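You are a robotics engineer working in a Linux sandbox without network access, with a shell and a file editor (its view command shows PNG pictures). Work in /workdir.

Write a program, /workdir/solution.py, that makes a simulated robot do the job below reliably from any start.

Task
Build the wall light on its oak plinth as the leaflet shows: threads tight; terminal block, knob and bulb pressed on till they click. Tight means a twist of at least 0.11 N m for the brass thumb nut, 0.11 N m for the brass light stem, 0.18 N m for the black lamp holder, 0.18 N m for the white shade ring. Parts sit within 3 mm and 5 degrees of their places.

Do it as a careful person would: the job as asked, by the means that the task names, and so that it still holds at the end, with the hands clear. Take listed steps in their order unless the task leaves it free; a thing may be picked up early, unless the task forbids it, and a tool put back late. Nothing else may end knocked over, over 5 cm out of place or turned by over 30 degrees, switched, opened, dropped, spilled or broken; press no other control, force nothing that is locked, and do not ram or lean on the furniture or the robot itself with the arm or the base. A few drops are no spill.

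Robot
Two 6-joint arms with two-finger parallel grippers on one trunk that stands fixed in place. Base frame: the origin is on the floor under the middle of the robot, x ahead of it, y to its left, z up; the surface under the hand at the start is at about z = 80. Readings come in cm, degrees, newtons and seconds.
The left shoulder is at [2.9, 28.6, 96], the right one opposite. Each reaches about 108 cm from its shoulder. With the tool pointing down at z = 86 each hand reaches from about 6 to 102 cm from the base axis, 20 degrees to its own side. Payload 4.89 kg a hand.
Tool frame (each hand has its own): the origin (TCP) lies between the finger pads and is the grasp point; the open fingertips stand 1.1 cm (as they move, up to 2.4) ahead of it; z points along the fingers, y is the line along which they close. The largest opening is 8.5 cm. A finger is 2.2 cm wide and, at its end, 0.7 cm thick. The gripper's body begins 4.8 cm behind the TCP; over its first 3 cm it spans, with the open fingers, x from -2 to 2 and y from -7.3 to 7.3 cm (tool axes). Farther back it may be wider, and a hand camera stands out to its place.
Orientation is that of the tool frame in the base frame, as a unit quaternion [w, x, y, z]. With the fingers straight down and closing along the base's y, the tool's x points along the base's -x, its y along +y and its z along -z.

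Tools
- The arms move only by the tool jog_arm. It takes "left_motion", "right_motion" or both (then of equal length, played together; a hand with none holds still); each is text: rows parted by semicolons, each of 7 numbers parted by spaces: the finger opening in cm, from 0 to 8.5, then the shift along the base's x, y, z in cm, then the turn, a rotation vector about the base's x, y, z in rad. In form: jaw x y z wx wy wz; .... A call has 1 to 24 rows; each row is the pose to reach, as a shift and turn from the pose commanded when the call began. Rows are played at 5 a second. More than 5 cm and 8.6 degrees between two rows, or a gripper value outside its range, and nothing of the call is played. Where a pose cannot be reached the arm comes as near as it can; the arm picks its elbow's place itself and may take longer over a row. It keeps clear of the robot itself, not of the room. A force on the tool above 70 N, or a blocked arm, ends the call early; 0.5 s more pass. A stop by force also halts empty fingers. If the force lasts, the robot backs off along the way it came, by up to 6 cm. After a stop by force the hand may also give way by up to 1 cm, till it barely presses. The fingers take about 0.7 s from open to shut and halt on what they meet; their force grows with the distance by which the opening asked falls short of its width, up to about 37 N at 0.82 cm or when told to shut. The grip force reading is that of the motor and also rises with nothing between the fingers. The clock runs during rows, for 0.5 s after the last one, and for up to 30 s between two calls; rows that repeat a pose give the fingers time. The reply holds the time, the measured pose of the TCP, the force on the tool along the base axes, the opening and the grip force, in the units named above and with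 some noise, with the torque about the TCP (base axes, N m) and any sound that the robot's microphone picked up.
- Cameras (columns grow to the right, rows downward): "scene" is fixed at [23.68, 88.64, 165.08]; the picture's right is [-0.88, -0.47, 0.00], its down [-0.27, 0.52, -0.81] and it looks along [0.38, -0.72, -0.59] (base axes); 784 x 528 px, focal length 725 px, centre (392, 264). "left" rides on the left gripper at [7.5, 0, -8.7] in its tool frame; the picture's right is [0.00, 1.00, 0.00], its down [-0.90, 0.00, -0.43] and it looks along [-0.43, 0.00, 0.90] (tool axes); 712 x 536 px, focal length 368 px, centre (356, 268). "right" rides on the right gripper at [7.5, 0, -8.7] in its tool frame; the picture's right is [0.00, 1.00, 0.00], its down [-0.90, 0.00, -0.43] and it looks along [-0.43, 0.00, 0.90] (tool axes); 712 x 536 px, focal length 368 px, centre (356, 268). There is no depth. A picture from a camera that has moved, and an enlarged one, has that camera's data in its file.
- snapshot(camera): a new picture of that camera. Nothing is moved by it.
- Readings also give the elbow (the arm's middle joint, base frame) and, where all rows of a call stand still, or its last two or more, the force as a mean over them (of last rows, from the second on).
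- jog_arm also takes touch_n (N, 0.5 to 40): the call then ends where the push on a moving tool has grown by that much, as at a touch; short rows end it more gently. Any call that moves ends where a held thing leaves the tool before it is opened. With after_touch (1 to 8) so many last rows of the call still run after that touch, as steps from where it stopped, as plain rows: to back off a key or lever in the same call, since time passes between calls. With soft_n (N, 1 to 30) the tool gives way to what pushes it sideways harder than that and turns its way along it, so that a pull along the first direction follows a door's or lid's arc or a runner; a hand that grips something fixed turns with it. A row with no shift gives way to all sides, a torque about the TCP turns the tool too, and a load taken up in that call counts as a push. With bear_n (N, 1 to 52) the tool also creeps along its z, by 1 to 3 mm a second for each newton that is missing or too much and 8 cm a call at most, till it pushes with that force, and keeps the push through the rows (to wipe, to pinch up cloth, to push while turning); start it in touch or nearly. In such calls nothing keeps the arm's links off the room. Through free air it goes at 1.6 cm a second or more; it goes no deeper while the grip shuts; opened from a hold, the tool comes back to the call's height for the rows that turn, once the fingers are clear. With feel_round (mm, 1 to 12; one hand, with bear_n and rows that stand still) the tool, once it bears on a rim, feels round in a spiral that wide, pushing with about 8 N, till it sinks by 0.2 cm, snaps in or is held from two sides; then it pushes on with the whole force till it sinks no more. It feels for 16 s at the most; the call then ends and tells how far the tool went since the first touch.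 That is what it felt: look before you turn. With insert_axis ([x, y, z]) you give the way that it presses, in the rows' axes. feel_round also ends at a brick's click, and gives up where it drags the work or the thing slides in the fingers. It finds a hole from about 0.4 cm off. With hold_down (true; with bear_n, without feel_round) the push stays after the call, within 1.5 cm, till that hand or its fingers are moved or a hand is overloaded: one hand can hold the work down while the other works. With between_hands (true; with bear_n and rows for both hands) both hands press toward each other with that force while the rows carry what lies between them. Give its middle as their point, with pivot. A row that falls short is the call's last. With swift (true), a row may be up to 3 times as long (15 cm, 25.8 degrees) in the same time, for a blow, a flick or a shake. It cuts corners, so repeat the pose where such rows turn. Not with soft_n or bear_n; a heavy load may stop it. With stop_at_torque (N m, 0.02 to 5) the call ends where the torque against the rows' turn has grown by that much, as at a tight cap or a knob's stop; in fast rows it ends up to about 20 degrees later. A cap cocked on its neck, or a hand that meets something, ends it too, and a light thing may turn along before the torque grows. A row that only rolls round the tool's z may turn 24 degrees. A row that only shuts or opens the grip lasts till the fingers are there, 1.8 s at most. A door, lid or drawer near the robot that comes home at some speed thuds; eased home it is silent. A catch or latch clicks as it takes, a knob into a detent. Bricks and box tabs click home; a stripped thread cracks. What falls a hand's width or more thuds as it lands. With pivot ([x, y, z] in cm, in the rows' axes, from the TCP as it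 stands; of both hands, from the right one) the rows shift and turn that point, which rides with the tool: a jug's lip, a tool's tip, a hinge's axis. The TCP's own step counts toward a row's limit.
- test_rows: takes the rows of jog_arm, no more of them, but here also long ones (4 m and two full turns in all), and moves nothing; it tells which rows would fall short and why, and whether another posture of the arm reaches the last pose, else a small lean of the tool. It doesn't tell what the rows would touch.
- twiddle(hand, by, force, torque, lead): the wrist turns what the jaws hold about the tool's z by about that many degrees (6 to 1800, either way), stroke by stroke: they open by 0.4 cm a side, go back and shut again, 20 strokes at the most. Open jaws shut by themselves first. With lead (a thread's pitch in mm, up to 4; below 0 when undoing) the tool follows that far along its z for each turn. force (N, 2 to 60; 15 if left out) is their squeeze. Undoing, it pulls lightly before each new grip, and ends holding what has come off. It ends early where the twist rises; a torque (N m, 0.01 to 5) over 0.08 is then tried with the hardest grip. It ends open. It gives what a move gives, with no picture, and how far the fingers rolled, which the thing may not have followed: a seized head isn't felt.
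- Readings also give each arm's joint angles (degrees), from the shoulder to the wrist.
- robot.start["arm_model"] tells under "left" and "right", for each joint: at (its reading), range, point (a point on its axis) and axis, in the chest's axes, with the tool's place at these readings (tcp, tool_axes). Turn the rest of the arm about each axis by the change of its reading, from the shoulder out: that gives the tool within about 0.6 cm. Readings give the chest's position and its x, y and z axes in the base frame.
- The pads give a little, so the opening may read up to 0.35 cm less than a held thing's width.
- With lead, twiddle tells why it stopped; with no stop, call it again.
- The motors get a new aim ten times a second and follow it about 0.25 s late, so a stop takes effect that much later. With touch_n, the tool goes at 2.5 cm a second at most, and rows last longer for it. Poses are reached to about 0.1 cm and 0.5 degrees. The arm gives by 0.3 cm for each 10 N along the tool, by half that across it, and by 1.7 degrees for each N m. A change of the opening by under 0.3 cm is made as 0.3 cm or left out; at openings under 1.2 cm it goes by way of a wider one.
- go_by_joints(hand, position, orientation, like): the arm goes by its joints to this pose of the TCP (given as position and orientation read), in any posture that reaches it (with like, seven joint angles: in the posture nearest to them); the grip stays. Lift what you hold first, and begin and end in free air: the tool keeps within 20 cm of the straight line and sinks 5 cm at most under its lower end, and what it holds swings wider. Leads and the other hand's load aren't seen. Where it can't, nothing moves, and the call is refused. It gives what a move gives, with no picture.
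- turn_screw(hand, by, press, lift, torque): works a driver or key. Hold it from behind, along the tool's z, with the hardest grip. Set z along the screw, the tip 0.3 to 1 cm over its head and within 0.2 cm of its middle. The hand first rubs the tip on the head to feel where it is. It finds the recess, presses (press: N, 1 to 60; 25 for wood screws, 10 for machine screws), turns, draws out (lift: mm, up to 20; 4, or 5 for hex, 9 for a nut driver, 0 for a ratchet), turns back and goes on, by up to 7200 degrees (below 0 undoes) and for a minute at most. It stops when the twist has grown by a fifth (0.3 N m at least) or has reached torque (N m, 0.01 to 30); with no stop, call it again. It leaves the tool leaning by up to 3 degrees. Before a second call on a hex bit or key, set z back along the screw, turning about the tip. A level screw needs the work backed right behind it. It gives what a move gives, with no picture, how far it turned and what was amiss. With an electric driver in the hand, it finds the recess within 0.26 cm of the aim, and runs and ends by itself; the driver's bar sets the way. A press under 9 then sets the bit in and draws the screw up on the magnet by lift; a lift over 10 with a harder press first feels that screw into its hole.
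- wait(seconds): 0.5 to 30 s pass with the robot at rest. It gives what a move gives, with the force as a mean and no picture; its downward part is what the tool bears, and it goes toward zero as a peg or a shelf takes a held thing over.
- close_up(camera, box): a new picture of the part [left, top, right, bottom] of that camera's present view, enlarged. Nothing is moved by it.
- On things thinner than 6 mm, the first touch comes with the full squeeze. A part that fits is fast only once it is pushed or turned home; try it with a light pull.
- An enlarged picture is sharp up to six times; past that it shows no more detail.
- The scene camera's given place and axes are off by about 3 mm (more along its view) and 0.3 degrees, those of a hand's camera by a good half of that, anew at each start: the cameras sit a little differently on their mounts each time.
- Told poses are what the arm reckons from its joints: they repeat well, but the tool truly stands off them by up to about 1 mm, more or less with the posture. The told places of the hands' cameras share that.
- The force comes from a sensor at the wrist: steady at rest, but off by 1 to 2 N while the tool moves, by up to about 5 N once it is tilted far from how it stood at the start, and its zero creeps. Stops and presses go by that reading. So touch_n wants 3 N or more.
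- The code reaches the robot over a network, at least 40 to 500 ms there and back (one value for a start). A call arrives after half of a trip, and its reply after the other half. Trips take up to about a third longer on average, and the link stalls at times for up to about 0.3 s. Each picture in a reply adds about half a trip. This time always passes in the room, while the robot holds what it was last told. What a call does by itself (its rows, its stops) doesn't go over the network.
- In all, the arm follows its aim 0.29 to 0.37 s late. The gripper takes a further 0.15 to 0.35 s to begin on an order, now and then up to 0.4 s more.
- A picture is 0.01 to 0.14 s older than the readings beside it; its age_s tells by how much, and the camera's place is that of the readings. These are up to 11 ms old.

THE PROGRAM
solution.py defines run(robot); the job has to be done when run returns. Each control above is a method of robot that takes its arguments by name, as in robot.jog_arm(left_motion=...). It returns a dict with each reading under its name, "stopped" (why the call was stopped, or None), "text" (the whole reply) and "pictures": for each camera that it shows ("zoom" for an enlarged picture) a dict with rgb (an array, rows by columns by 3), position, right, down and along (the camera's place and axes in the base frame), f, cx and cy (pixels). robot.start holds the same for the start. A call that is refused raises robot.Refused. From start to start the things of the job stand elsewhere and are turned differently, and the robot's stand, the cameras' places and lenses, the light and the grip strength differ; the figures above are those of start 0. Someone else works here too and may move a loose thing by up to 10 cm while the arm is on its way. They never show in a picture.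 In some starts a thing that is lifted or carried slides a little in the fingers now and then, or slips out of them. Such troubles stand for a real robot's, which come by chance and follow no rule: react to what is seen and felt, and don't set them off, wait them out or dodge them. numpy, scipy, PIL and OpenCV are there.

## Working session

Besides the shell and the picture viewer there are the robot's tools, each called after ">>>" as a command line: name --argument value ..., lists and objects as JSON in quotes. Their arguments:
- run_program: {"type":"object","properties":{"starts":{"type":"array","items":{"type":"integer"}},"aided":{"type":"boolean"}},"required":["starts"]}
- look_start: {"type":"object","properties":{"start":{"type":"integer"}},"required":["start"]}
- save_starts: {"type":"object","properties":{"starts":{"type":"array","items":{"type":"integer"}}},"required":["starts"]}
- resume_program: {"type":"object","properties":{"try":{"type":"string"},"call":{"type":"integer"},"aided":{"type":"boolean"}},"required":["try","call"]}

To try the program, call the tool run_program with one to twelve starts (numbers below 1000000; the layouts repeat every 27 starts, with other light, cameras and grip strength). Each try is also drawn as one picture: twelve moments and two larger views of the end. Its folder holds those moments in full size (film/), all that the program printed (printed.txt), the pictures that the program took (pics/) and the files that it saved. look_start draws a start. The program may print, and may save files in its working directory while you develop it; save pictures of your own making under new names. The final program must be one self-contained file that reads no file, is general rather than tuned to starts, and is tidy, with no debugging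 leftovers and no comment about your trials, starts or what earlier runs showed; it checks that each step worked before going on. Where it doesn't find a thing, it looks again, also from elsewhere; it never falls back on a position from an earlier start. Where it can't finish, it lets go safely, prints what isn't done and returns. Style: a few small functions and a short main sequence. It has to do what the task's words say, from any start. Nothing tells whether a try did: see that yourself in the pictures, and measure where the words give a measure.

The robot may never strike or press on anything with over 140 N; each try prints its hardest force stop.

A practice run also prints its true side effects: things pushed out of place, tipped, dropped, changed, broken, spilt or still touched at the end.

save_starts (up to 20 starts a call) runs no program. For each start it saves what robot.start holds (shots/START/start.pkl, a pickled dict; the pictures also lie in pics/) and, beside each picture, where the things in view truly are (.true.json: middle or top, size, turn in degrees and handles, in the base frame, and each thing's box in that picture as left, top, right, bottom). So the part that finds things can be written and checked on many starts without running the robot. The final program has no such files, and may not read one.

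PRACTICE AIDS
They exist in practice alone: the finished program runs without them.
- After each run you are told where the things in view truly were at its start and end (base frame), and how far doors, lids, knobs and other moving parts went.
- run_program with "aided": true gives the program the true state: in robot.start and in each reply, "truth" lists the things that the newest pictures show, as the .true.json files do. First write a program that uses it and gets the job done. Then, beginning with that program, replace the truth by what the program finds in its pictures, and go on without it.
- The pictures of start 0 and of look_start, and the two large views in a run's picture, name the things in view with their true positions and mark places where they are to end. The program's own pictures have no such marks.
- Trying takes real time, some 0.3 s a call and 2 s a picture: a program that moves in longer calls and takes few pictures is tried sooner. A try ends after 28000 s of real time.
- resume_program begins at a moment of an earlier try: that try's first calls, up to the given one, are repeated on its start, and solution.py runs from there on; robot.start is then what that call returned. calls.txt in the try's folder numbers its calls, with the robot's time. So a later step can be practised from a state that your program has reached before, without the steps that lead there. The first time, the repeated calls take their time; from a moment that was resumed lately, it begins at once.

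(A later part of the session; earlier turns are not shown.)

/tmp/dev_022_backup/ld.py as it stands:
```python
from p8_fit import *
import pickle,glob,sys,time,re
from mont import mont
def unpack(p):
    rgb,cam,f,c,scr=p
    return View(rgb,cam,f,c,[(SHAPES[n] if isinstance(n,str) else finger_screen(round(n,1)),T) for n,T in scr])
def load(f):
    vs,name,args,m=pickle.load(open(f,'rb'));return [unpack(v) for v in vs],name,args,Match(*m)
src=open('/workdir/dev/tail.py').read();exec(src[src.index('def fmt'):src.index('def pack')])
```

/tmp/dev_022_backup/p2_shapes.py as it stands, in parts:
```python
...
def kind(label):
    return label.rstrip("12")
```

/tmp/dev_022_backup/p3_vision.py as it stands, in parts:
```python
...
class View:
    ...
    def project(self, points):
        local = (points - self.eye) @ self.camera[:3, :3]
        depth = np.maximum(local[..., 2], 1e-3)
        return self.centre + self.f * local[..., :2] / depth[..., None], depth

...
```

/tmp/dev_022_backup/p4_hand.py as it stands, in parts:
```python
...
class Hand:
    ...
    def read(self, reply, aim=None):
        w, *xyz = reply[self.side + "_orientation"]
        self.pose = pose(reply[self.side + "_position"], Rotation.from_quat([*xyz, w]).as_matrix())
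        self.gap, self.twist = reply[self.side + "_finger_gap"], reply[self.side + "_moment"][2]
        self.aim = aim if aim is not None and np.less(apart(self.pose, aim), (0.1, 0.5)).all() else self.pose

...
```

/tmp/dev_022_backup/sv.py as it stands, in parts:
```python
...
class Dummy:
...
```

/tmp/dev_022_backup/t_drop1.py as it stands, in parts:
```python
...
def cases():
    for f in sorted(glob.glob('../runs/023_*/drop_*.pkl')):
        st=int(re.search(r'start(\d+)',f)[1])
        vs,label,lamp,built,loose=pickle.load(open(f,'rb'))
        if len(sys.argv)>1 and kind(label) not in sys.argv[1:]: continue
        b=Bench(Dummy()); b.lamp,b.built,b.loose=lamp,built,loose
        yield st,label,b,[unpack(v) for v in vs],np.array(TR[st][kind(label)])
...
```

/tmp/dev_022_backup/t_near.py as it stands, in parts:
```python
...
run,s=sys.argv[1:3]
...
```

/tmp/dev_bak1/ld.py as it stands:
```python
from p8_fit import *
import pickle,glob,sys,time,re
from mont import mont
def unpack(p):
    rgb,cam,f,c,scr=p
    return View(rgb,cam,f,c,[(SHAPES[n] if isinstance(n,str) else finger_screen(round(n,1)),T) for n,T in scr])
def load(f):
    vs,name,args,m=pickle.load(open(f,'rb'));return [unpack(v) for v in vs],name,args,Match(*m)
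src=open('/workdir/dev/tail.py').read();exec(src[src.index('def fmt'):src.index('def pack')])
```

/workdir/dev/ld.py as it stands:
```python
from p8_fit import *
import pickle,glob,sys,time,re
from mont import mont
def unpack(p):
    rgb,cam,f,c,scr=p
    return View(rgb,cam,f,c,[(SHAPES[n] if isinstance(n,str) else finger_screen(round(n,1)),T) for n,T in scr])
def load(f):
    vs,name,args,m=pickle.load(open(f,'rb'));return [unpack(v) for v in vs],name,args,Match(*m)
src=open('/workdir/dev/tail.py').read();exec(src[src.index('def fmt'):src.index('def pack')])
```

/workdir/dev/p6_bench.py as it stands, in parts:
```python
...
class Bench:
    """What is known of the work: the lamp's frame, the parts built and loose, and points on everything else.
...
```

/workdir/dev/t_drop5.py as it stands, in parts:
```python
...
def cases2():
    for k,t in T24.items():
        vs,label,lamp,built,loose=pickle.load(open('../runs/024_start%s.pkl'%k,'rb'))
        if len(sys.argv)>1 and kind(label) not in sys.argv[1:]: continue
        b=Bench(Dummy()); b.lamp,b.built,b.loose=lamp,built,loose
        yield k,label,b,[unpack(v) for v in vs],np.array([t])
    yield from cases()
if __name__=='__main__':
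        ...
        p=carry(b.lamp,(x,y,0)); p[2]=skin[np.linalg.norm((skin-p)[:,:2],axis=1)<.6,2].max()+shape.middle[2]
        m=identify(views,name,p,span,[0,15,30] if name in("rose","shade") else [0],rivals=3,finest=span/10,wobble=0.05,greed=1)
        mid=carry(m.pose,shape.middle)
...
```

View /tmp/a.png

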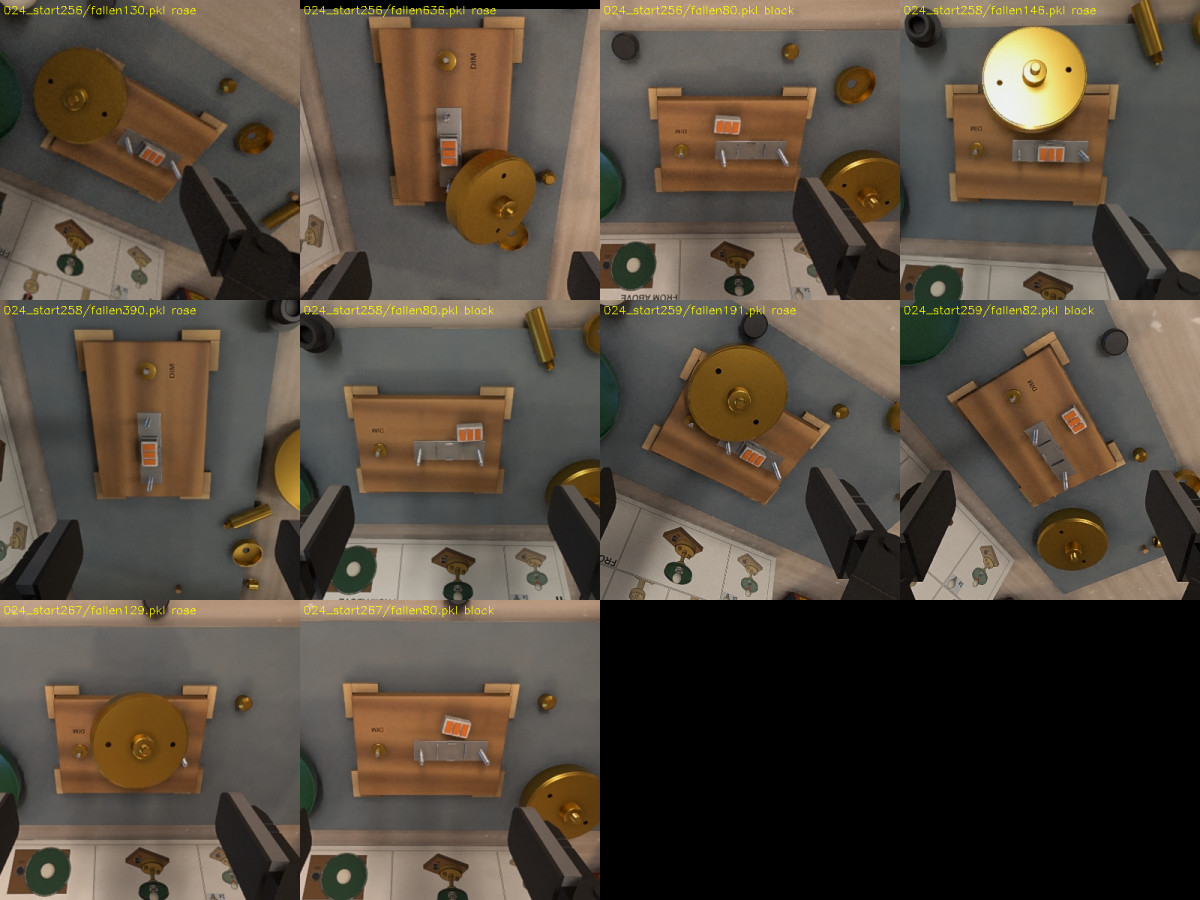

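```bash
cd /workdir/dev; cat > t_drop4.py <<'EOF'
from ld import *
ims=[]
for k in sys.argv[1:]:
    f='../runs/%s.pkl'%k
    vs,label,lamp,built,loose=pickle.load(open(f,'rb')); v=unpack(vs[0])
    c=np.clip(v.project(lamp[:3,3])[0].round().astype(int),0,[712,536])
    im=np.pad(v.rgb,((600,600),(600,600),(0,0)))[c[1]+400:c[1]+800,c[0]+400:c[0]+800][:,:,::-1].copy()
    cv2.putText(im,f[8:]+' '+label,(4,18),0,.5,(0,255,255),1); ims.append(im)
ims+=[0*ims[0]]*(-len(ims)%3)
cv2.imwrite('/tmp/a.png',np.vstack([np.hstack(ims[i:i+3]) for i in range(0,len(ims),3)]))
EOF
grep -h "note_fallen" ../runs/025_start256/log.txt | cut -c1-100; echo; grep -h "note_fallen" ../runs/025_start259/log.txt | cut -c1-100; python3 t_near.py 025 267 1.2 2>&1 | tail -12 | cut -c1-200
```

```text
#80 t104 r204 ! note_fallen True p[77.52  6.16 83.71] tilt 0.0 dir 0 yaw 116.9
#128 t177 r365 ! note_fallen True p[77.05 10.03 83.33] tilt 19.3 dir 158 yaw 121.9
#152 t208 r427 ! note_fallen False p[72.24  6.72 89.43] tilt 0.4 dir 139 yaw -90.2
#251 t335 r672 ! note_fallen True p[74.86 10.28 83.67] tilt 0.0 dir 0 yaw 0.0
#413 t583 r1286 ! note_fallen True p[76.15  0.67 83.9 ] tilt 0.0 dir 0 yaw 0.0
#556 t808 r1863 ! note_fallen True p[79.   -0.78 83.01] tilt 0.0 dir 0 yaw 0.0
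#573 t834 r1910 ! note_fallen False p[79.11 -0.87 83.22] tilt 6.7 dir 173 yaw -7.1
#937 t1284 r2763 ! note_fallen False p[ 89.48 -37.13  82.52] tilt 21.9 dir 133 yaw 135.0
#1068 t1447 r3087 ! note_fallen False p[75.23 52.98 82.57] tilt 24.6 dir 116 yaw 89.8

#80 t112 r218 ! note_fallen False p[73.98  3.79 89.35] tilt 0.4 dir 27 yaw 90.1
#128 t186 r373 ! note_fallen True p[74.54  9.37 82.92] tilt 22.4 dir 103 yaw 63.4
#154 t226 r441 ! note_fallen True p[72.17 -2.35 83.85] tilt 15.6 dir -177 yaw 0.1
#203 t296 r560 ! note_fallen True p[75.47 10.71 80.14] tilt 0.0 dir 0 yaw 0.0
#331 t530 r1088 ! note_fallen True p[73.26 -0.43 85.93] tilt 0.0 dir 0 yaw 0.0
#421 t691 r1497 ! note_fallen True p[72.48 -6.19 83.08] tilt 0.0 dir 0 yaw 0.0
#543 t893 r1900 ! note_fallen True p[72.22  0.4  85.86] tilt 0.0 dir 0 yaw 0.0
#595 t968 r2039 ! note_fallen False p[70.68  1.68 96.23] tilt 0.0 dir 0 yaw -0.2
#739 t1230 r2555 ! note_fallen False p[73.47  2.82 99.71] tilt 0.2 dir -23 yaw 149.6
#797 t1301 r2706 ! note_fallen True p[73.41  2.66 96.98] tilt 0.0 dir 0 yaw 0.0
#873 t1430 r3018 ! note_fallen True p[75.3  -1.4  94.09] tilt 0.0 dir 0 yaw 0.0
#893 t1460 r3074 ! note_fallen True p[75.74 -1.48 94.16] tilt 0.0 dir 0 yaw 0.0
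553 769 l n24 [ 82.39  34.21 105.47] 0.5 146 end (np.float64(2.6), -27) line (np.float64(0.4), -14)  F[-1.1, 0.8, 0.4] M[-0.12, -0.14, 0.01]  left joints allow a
739 982 l n21 [87.37 47.35 91.23] 0.4 -74 end (np.float64(0.4), -12) line (np.float64(0.4), -12)  F[-0.1, 1.2, 0.1] M[-0.16, 0.01, -0.01]  left joints allow a
742 984 l n4 [92.08 50.08 91.24] 0.4 -75 end (np.float64(2.4), -12) line (np.float64(0.8), -12)  F[-1.0, 0.5, -0.4] M[-0.07, -0.12, 0.0]  left joints allow a
```

```bash
cd /workdir; python3 dev/lg.py 025 256 556 590 | grep -v TEST | cut -c1-230 | head -40; echo; awk '/> complete bulb/,0' runs/025_start259/log.txt | grep -v "^  #" | grep -vE "> (let_go|best_grasp|free_hands|lower|press|examine|find_again|pick|aim)|TEST|check_hold|settle" | cut -c1-170 | head -64
```

```text
#556 t808 r1863 ! note_fallen True p[79.   -0.78 83.01] tilt 0.0 dir 0 yaw 0.0
#556 t808 r1863 > examine right knob
  #558 t813 r n7 [8.50 3.95 8.51 -16.50 0.00 0.00 0.52]  -> p[80.37, 2.3, 88.95] tilt0.4 j6 -98 gap8.52 g0 F[-0.1, -0.8, 0.0] M[0.13, -0.03, 0.02]  
  #561 t816 r n8 [8.50 -4.68 -2.70 0.00 0.00 0.00 0.00]  -> p[75.66, -0.45, 89.01] tilt0.3 j6 -99 gap8.52 g0 F[-0.3, -0.9, -0.4] M[0.13, -0.04, 0.03]  
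#562 t816 r1875 identify 37 knob score 0.73 len 41.3 p[79.11 -0.87 83.22] tilt 6.7 dir 173 yaw 0.1 mid [79.01 -0.85 84.06]
#562 t816 r1875 seen p[79.11 -0.87 83.22] tilt 6.7 dir 173 yaw -7.1
#562 t816 r1875 > pick knob
#562 t816 r1875 > best_grasp knob
#562 t816 r1876 grasp right incline 0 width 2.8 shallow False open 4.4 direct True
  #564 t820 r n8 [4.40 2.77 -0.34 -0.25 -0.02 -0.12 0.14]  -> p[78.43, -0.8, 88.75] tilt6.6 j6 -107 gap4.44 g0 F[-0.1, -0.9, -0.1] M[0.14, -0.01, 0.03]  
  #565 t822 r n7 [4.40 0.31 -0.04 -2.68 0.00 0.00 0.00] {touch_n: 6} -> p[78.68, -0.76, 87.05] tilt6.6 j6 -107 gap4.44 g0 F[-0.5, -1.0, 0.5] M[0.14, -0.03, 0.03] stopped in row 6 (right hand): the force on the tool changed by as m
  #566 t823 r n3 [4.40 -0.22 -0.03 1.70 0.00 -0.00 0.00]  -> p[78.44, -0.8, 88.66] tilt6.6 j6 -107 gap4.44 g0 F[0.1, -0.2, -0.9] M[0.05, 0.01, 0.0]  
#566 t823 r1888 ! pick the fingers did not find it
#566 t823 r1888 > free_hands
#566 t823 r1888 > find_again knob
  #568 t831 r n24 [8.50 -1.76 4.56 14.36 0.22 -0.04 -3.25]  -> p[76.69, 3.73, 103.07] tilt1.1 j6 83 gap8.48 g0 F[0.3, -0.6, -0.8] M[0.09, 0.06, -0.01]  
  #569 t832 r n6 [8.50 -0.29 0.76 2.39 0.01 0.02 -0.54]  -> p[76.37, 4.5, 105.46] tilt0.3 j6 114 gap8.48 g0 F[0.0, -0.6, -0.7] M[0.08, 0.01, 0.01]  
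  #572 t834 r n4 [8.50 5.40 -0.00 0.00 0.07 -0.12 0.00]  -> p[81.76, 4.49, 105.49] tilt7.7 j6 113 gap8.48 g0 F[-0.1, -0.5, -1.4] M[0.08, -0.02, 0.0]  
#573 t834 r1910 ! note_fallen False p[79.11 -0.87 83.22] tilt 6.7 dir 173 yaw -7.1
#573 t834 r1910 > survey
  #575 t842 r n18 [8.50 -43.81 -54.53 8.50 -0.15 0.04 1.57]  -> p[37.96, -50.02, 113.93] tilt0.3 j6 -38 gap8.48 g0 F[-0.2, -0.5, -0.4] M[0.08, 0.01, 0.0]  
  #577 t844 l n10 [8.50 30.71 -11.00 9.84 0.00 -0.49 0.00]  -> p[68.73, 38.95, 123.91] tilt27.7 j6 -10 gap8.52 g0 F[0.0, 0.3, 0.5] M[-0.03, 0.04, -0.04]  
  #580 t846 l n4 [8.50 0.00 6.00 0.00 0.00 0.00 0.00]  -> p[68.73, 45.0, 123.91] tilt27.8 j6 -16 gap8.52 g0 F[0.6, -0.3, 0.2] M[0.06, 0.09, -0.01]  
  #583 t851 l n21 [8.50 -19.17 -10.70 -6.89 -1.11 0.40 2.23]  -> p[49.6, 34.29, 116.98] tilt25.0 j6 122 gap8.52 g0 F[-0.2, -0.2, 0.5] M[0.05, 0.02, 0.03]  
  #586 t853 l n4 [8.50 -3.86 -4.60 0.00 0.00 0.00 0.00]  -> p[45.68, 29.71, 117.02] tilt25.0 j6 128 gap8.52 g0 F[0.2, 0.1, 0.7] M[0.02, 0.07, -0.02]  
  #589 t856 l n9 [8.50 27.86 -5.41 -0.07 0.01 -0.01 -0.00]  -> p[73.56, 24.25, 116.96] tilt25.0 j6 141 gap8.52 g0 F[0.1, -0.2, 0.4] M[0.05, 0.04, 0.0]  

#845 t1385 r2941 > complete bulb
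#853 t1396 r2961 identify 93 bulb score 0.87 len 31.7 p[ 69.77 -20.85  82.5 ] tilt 52.3 dir 168 yaw 164.2 mid [ 66.56 -20.15  85.03]
#853 t1396 r2961 seen p[ 66.56 -20.15  80.89] tilt 0.0 dir 0 yaw 164.2
#853 t1396 r2961 grasp right incline 0 width 4.5 shallow False open 6.1 direct True
#860 t1411 r2988 ! DROP bulb p[73.74  1.9  99.75] tilt 0.3 dir -127 yaw -179.9
#873 t1430 r3018 ! note_fallen True p[75.3  -1.4  94.09] tilt 0.0 dir 0 yaw 0.0
#881 t1442 r3038 identify 95 bulb score 0.69 len 48.2 p[71.95  1.06 97.78] tilt 84.3 dir -35 yaw -46.7 mid [75.31 -1.34 98.19]
#881 t1442 r3038 seen p[75.31 -1.34 94.05] tilt 0.0 dir 0 yaw -46.7
#881 t1442 r3038 grasp right incline 0 width 4.5 shallow False open 6.1 direct True
#887 t1454 r3062 ! pick the fingers did not find it
#893 t1460 r3074 ! note_fallen True p[75.74 -1.48 94.16] tilt 0.0 dir 0 yaw 0.0
#899 t1465 r3085 identify 97 bulb score 0.66 len 44.1 p[76.27  2.61 97.27] tilt 77.2 dir -98 yaw -103.8 mid [75.71 -1.39 98.19]
#899 t1465 r3085 seen p[75.71 -1.39 94.03] tilt 0.0 dir 0 yaw -103.8
#899 t1465 r3085 grasp right incline 0 width 4.5 shallow False open 5.3 direct True
#910 t1481 r3118 fit 101 aim_at_place holder score 0.56 len 49.2 p[76.15  2.44 92.85] tilt 0.0 dir 0 yaw 89.9 moved [-0.03  0.12  0.05] 0.0 deg
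#913 t1488 r3129 < lower None height -0.75 off [0.01 0.04]
#917 t1494 r3150 < press False height -0.78 off [ 0.02 -0.02]
#922 t1504 r3175 < press False height -0.79 off [ 0.02 -0.04]
#927 t1512 r3198 < press False height -0.80 off [ 0.04 -0.03]
#938 t1529 r3222 identify 102 bulb score 0.82 len 36.1 p[73.61  4.67 97.18] tilt 57.3 dir -42 yaw -47.7 mid [76.23  2.36 99.42]
#938 t1529 r3222 seen p[76.23  2.36 95.28] tilt 0.0 dir 0 yaw -47.7
#944 t1534 r3231 identify 104 bulb score 0.85 len 34.0 p[73.62  4.66 97.17] tilt 57.3 dir -42 yaw -47.8 mid [76.24  2.34 99.41]
#944 t1534 r3231 seen p[76.24  2.34 95.26] tilt 0.0 dir 0 yaw -47.8
#944 t1534 r3231 grasp left incline 0 width 4.5 shallow False open 6.1 direct True
#952 t1549 r3262 < press False height -0.81 off [-0.13 -0.11]
#957 t1558 r3287 < press False height -0.81 off [-0.11 -0.13]
#962 t1567 r3316 < press False height -0.80 off [-0.16 -0.15]
#971 t1576 r3337 identify 106 bulb score 0.82 len 40.0 p[73.41  4.88 97.85] tilt 68.0 dir -42 yaw -44.2 mid [76.27  2.31 99.4 ]
#971 t1576 r3337 seen p[76.27  2.31 95.25] tilt 0.0 dir 0 yaw -44.2
#977 t1581 r3348 identify 108 bulb score 0.82 len 39.2 p[73.39  4.88 97.86] tilt 68.1 dir -42 yaw -44.1 mid [76.25  2.31 99.4 ]
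#977 t1581 r3348 seen p[76.25  2.3  95.26] tilt 0.0 dir 0 yaw -44.1
#977 t1581 r3348 grasp left incline 0 width 4.5 shallow False open 6.1 direct True
#985 t1596 r3389 < press False height -0.78 off [-0.21 -0.14]
#990 t1605 r3413 < press False height -0.80 off [-0.19 -0.15]
#995 t1614 r3437 < press False height -0.83 off [-0.19 -0.15]
#1004 t1624 r3456 identify 110 bulb score 0.82 len 35.6 p[74.23  5.15 97.16] tilt 57.2 dir -54 yaw -49.9 mid [76.28  2.32 99.41]
#1004 t1624 r3456 seen p[76.28  2.32 95.26] tilt 0.0 dir 0 yaw -49.9
#1010 t1629 r3465 identify 112 bulb score 0.83 len 34.2 p[74.24  5.16 97.15] tilt 57.2 dir -54 yaw -50.0 mid [76.28  2.33 99.4 ]
#1010 t1629 r3465 seen p[76.28  2.33 95.25] tilt 0.0 dir 0 yaw -50.0
#1010 t1629 r3466 grasp left incline 0 width 4.5 shallow False open 6.1 direct True
#1018 t1644 r3498 < press False height -0.77 off [-0.19 -0.2 ]
#1023 t1653 r3519 < press False height -0.80 off [-0.2  -0.18]
#1028 t1662 r3547 < press False height -0.78 off [-0.22 -0.22]
#1037 t1672 r3566 identify 114 bulb score 0.81 len 37.9 p[74.13  5.31 97.52] tilt 63.1 dir -54 yaw -49.6 mid [76.3   2.31 99.4 ]
#1037 t1672 r3566 seen p[76.3   2.31 95.25] tilt 0.0 dir 0 yaw -49.6
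#1043 t1677 r3575 identify 116 bulb score 0.81 len 37.4 p[74.12  5.26 97.52] tilt 63.0 dir -54 yaw -49.5 mid [76.29  2.27 99.4 ]
#1043 t1677 r3575 seen p[76.29  2.27 95.25] tilt 0.0 dir 0 yaw -49.5
#1043 t1677 r3576 grasp left incline 0 width 4.5 shallow False open 6.1 direct True
#1049 t1690 r3595 ! pick the fingers did not find it
#1055 t1697 r3607 identify 118 bulb score 0.74 len 46.1 p[74.17  5.07 97.12] tilt 56.5 dir -53 yaw -58.2 mid [76.25  2.31 99.41]
#1055 t1697 r3607 seen p[76.25  2.31 95.26] tilt 0.0 dir 0 yaw -58.2
#1061 t1702 r3616 identify 120 bulb score 0.73 len 46.3 p[74.17  5.08 97.11] tilt 56.2 dir -53 yaw -54.0 mid [76.24  2.32 99.41]
#1061 t1702 r3616 seen p[76.24  2.32 95.26] tilt 0.0 dir 0 yaw -54.0
#1061 t1702 r3616 grasp left incline 0 width 4.5 shallow False open 6.1 direct True
#1069 t1719 r3656 < press False height -0.79 off [-0.14 -0.17]
#1074 t1728 r3685 < press False height -0.77 off [-0.14 -0.16]
#1079 t1737 r3714 < press False height -0.76 off [-0.14 -0.16]
#1088 t1748 r3737 identify 122 bulb score 0.74 len 46.4 p[73.95  4.96 97.21] tilt 58.1 dir -49 yaw -57.7 mid [76.25  2.3  99.41]
#1088 t1748 r3737 seen p[76.25  2.3  95.25] tilt 0.0 dir 0 yaw -57.7
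#1094 t1753 r3748 identify 124 bulb score 0.74 len 46.3 p[73.95  4.97 97.22] tilt 57.9 dir -49 yaw -49.1 mid [76.25  2.32 99.42]
#1094 t1753 r3748 seen p[76.25  2.32 95.27] tilt 0.0 dir 0 yaw -49.1
#1094 t1753 r3748 grasp left incline 0 width 4.5 shallow False open 6.1 direct True
#1100 t1766 r3771 ! pick the fingers did not find it
#1106 t1774 r3786 identify 126 bulb score 0.72 len 46.6 p[73.81  4.67 97.07] tilt 55.7 dir -44 yaw -36.1 mid [76.27  2.28 99.4 ]
```

```bash
cd /workdir/dev; PYTHONPATH=.:$PYTHONPATH python3 t_drop4.py 025_start256/fallen152 025_start256/fallen556 025_start256/fallen573 025_start267/fallen207 025_start258/fallen317 025_start259/fallen80 025_start259/fallen739 025_start259/fallen797 025_start259/fallen873
```

```text
(no output)
```

View /tmp/a.png

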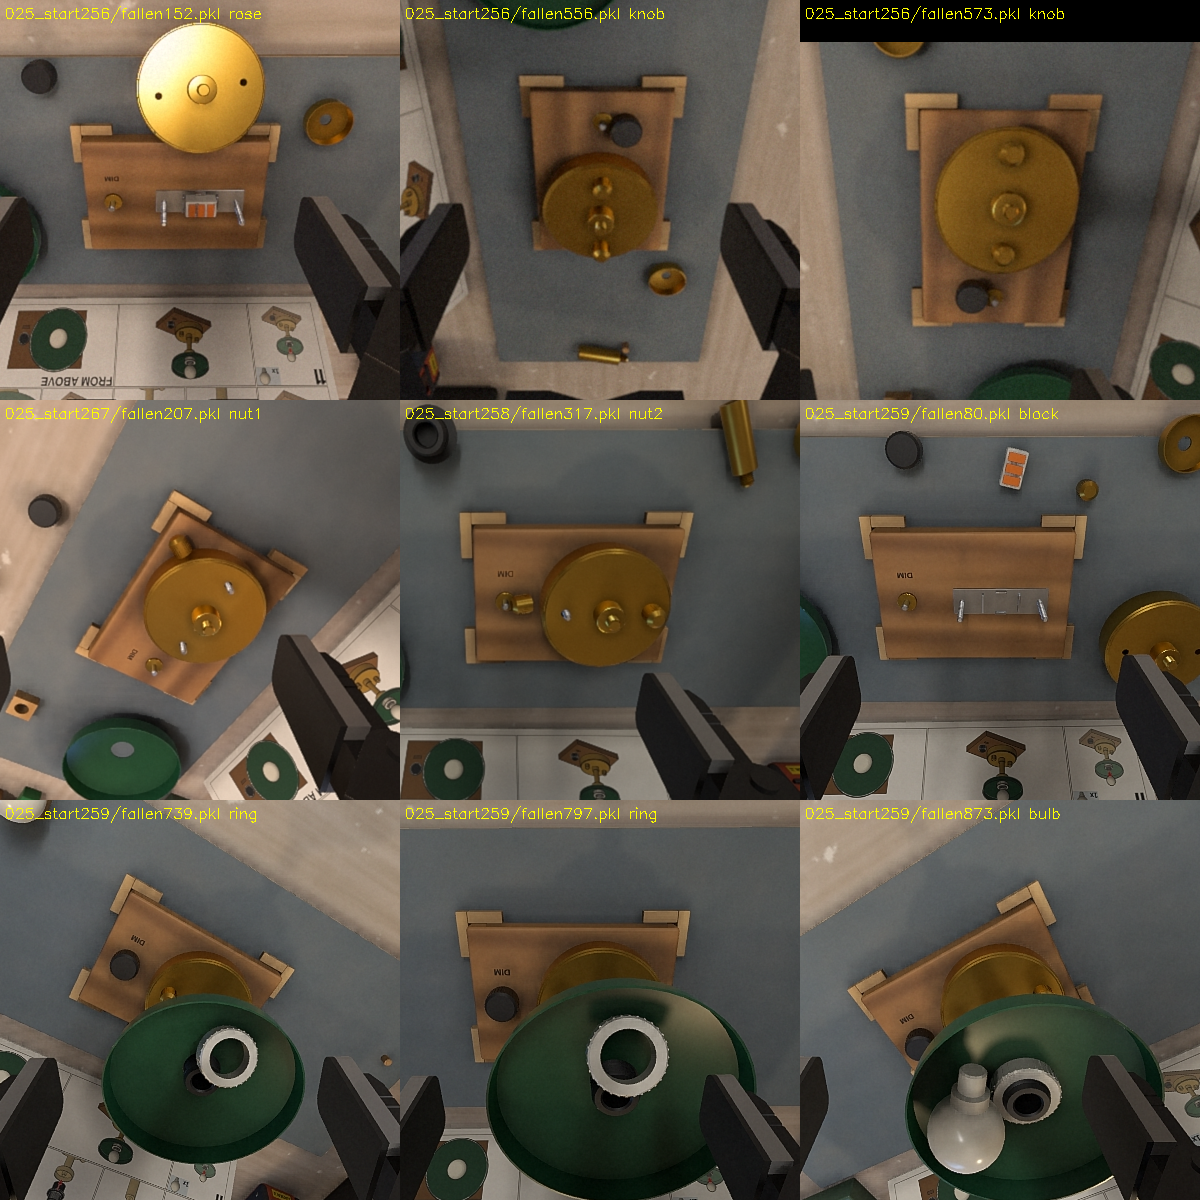

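```bash
cd /workdir/dev; python3 - <<'EOF'
s=open('t_drop5.py').read()
s=s.replace('[0,15,30] if name in("rose","shade") else [0]','[0,20,90]')
s=s.replace("    yield from cases()","""    for k,t in {'267/fallen207':(76.3,6.5,83.9),'258/fallen317':(80.9,5.5,84),'256/fallen573':(79,-.85,84.06),'259/fallen739':(73.4,2.7,97.5),'259/fallen873':(75.31,-1.34,98.19),'256/fallen251':(74.9,10.3,84),'256/fallen413':(76.1,.7,84)}.items():
        vs,label,lamp,built,loose=pickle.load(open('../runs/025_start%s.pkl'%k,'rb'))
        if len(sys.argv)>1 and kind(label) not in sys.argv[1:]: continue
        b=Bench(Dummy()); b.lamp,b.built,b.loose=lamp,built,loose
        yield k,label,b,[unpack(v) for v in vs],np.array([t])
    yield from cases()""")
open('t_drop5.py','w').write(s)
EOF
export OMP_NUM_THREADS=1; (PYTHONPATH=.:$PYTHONPATH timeout 560 python3 t_drop5.py nut knob ring bulb > /tmp/o1 2>&1 &  PYTHONPATH=.:$PYTHONPATH timeout 560 python3 t_drop5.py rose cup stem holder > /tmp/o2 2>&1; wait); cat /tmp/o1 /tmp/o2 | cut -c1-110
```

```text
267/fallen207 nut1 9s m0.27 s0.46 l20 E0.2 t101 | m0.20 s0.67 l9 E2.7 t79 | m0.20 s0.41 l17 E13.0 t80
258/fallen317 nut2 8s m0.33 s0.62 l16 E7.1 t79 | m0.28 s0.43 l23 E10.9 t1 | m0.27 s0.45 l21 E9.7 t78
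256/fallen573 knob 8s m0.26 s0.41 l42 E0.9 t8 | m0.16 s0.37 l31 E16.1 t86 | m0.15 s0.80 l10 E10.2 t93
259/fallen739 ring 6s m0.33 s0.48 l90 E0.3 t21 | m0.13 s0.39 l49 E17.9 t80 | m0.13 s0.28 l88 E2.1 t11
259/fallen873 bulb 4s m0.51 s0.71 l59 E0.1 t85 | m0.13 s0.30 l56 E4.0 t95 | m0.12 s0.32 l44 E9.3 t91
256/fallen251 nut1 8s m0.22 s0.39 l21 E5.2 t70 | m0.19 s0.34 l22 E12.4 t29 | m0.18 s0.70 l8 E13.6 t70
256/fallen413 nut2 8s m0.32 s0.54 l18 E0.3 t3 | m0.20 s0.48 l14 E11.5 t101 | m0.20 s0.48 l14 E12.8 t80
256 knob 7s m0.17 s0.35 l34 E9.0 t12 | m0.17 s0.85 l10 E16.8 t83 | m0.16 s0.40 l25 E0.8 t91
256 nut1 8s m0.22 s0.66 l10 E12.4 t83 | m0.22 s0.50 l14 E10.6 t72 | m0.20 s0.40 l18 E8.3 t22
256 nut2 8s m0.30 s0.48 l21 E4.7 t76 | m0.29 s0.51 l18 E3.4 t76 | m0.24 s0.48 l17 E11.5 t75
258 knob 7s m0.36 s0.51 l42 E0.0 t3 | m0.22 s0.44 l31 E2.5 t73 | m0.21 s0.44 l30 E4.3 t73
258 nut1 8s m0.29 s0.44 l23 E0.6 t2 | m0.26 s0.61 l13 E10.0 t77 | m0.26 s0.43 l21 E7.4 t77
258 nut2 8s m0.35 s0.74 l14 E8.0 t88 | m0.35 s0.62 l17 E12.8 t87 | m0.33 s0.48 l23 E0.1 t2
259 knob 7s m0.44 s0.59 l42 E0.2 t2 | m0.26 s0.52 l29 E7.0 t73 | m0.25 s0.58 l24 E4.9 t75
259 nut1 8s m0.38 s0.87 l12 E10.2 t86 | m0.32 s0.50 l21 E8.4 t88 | m0.31 s0.48 l22 E0.2 t3
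259 nut2 8s m0.32 s0.47 l23 E0.4 t1 | m0.21 s0.72 l9 E12.6 t92 | m0.20 s0.57 l11 E11.2 t80
267 knob 7s m0.33 s0.59 l26 E18.0 t82 | m0.30 s0.47 l31 E21.2 t80 | m0.26 s0.44 l31 E23.0 t80
267 nut1 8s m0.33 s0.48 l23 E0.3 t3 | m0.22 s0.71 l9 E13.0 t83 | m0.21 s0.50 l14 E6.2 t98
267 nut2 8s m0.36 s0.57 l20 E8.5 t85 | m0.29 s0.45 l23 E0.3 t4 | m0.23 s0.66 l10 E12.7 t90
256/fallen130 rose 4s m0.35 s0.50 l201 E0.1 t19 | m0.06 s0.21 l196 E10.7 t6 | m0.02 s0.17 l146 E13.3 t28
256/fallen636 rose 4s m0.15 s0.30 l198 E1.0 t25 | m0.08 s0.32 l97 E11.9 t92 | m0.06 s0.21 l184 E2.4 t23
258/fallen146 rose 4s m0.50 s0.65 l202 E0.1 t19 | m0.05 s0.24 l121 E9.3 t83 | m0.03 s0.20 l117 E7.6 t86
258/fallen390 rose 4s m0.05 s0.25 l105 E27.6 t91 | m0.04 s0.24 l84 E25.0 t92 | m0.01 s0.18 l88 E30.1 t89
259/fallen191 rose 4s m0.43 s0.58 l200 E0.2 t4 | m0.08 s0.23 l197 E3.9 t22 | m0.03 s0.18 l197 E6.9 t17
267/fallen129 rose 4s m0.38 s0.53 l202 E0.1 t10 | m0.02 s0.19 l100 E8.6 t87 | m0.01 s0.18 l91 E4.9 t91
256 cup 6s m0.28 s0.47 l84 E0.2 t2 | m0.25 s0.70 l43 E13.1 t97 | m0.24 s0.56 l56 E9.3 t97
256 holder 8s m0.28 s0.43 l101 E0.0 t0 | m0.16 s0.41 l65 E10.3 t97 | m0.14 s0.36 l69 E11.5 t95
256 stem 5s m0.24 s0.40 l47 E97.8 t82 | m0.22 s0.47 l33 E100.7 t86 | m0.17 s0.33 l47 E96.6 t80
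258 cup 6s m0.31 s0.46 l82 E0.2 t2 | m0.17 s0.42 l52 E5.4 t92 | m0.13 s0.39 l43 E8.5 t90
258 holder 8s m0.11 s0.34 l61 E25.8 t101 | m0.10 s0.25 l103 E23.5 t17 | m0.10 s0.31 l67 E20.8 t103
258 stem 5s m0.24 s0.44 l42 E19.0 t0 | m0.23 s0.42 l42 E29.6 t94 | m0.23 s0.40 l44 E27.1 t90
259 cup 7s m0.13 s0.47 l33 E10.4 t100 | m0.12 s0.58 l23 E13.9 t100 | m0.11 s0.45 l30 E4.9 t105
259 holder 8s m0.14 s0.36 l54 E11.8 t93 | m0.13 s0.28 l74 E23.0 t12 | m0.13 s0.30 l67 E13.2 t95
267 cup 6s m0.16 s0.46 l46 E8.6 t104 | m0.12 s0.48 l32 E17.9 t102 | m0.11 s0.40 l38 E4.6 t90
267 holder 8s m0.11 s0.26 l100 E20.7 t14 | m0.09 s0.32 l53 E14.3 t93 | m0.07 s0.29 l54 E29.7 t102
267 stem 5s m0.25 s0.41 l47 E33.3 t80 | m0.24 s0.45 l40 E47.2 t89 | m0.19 s0.35 l47 E37.5 t72
```

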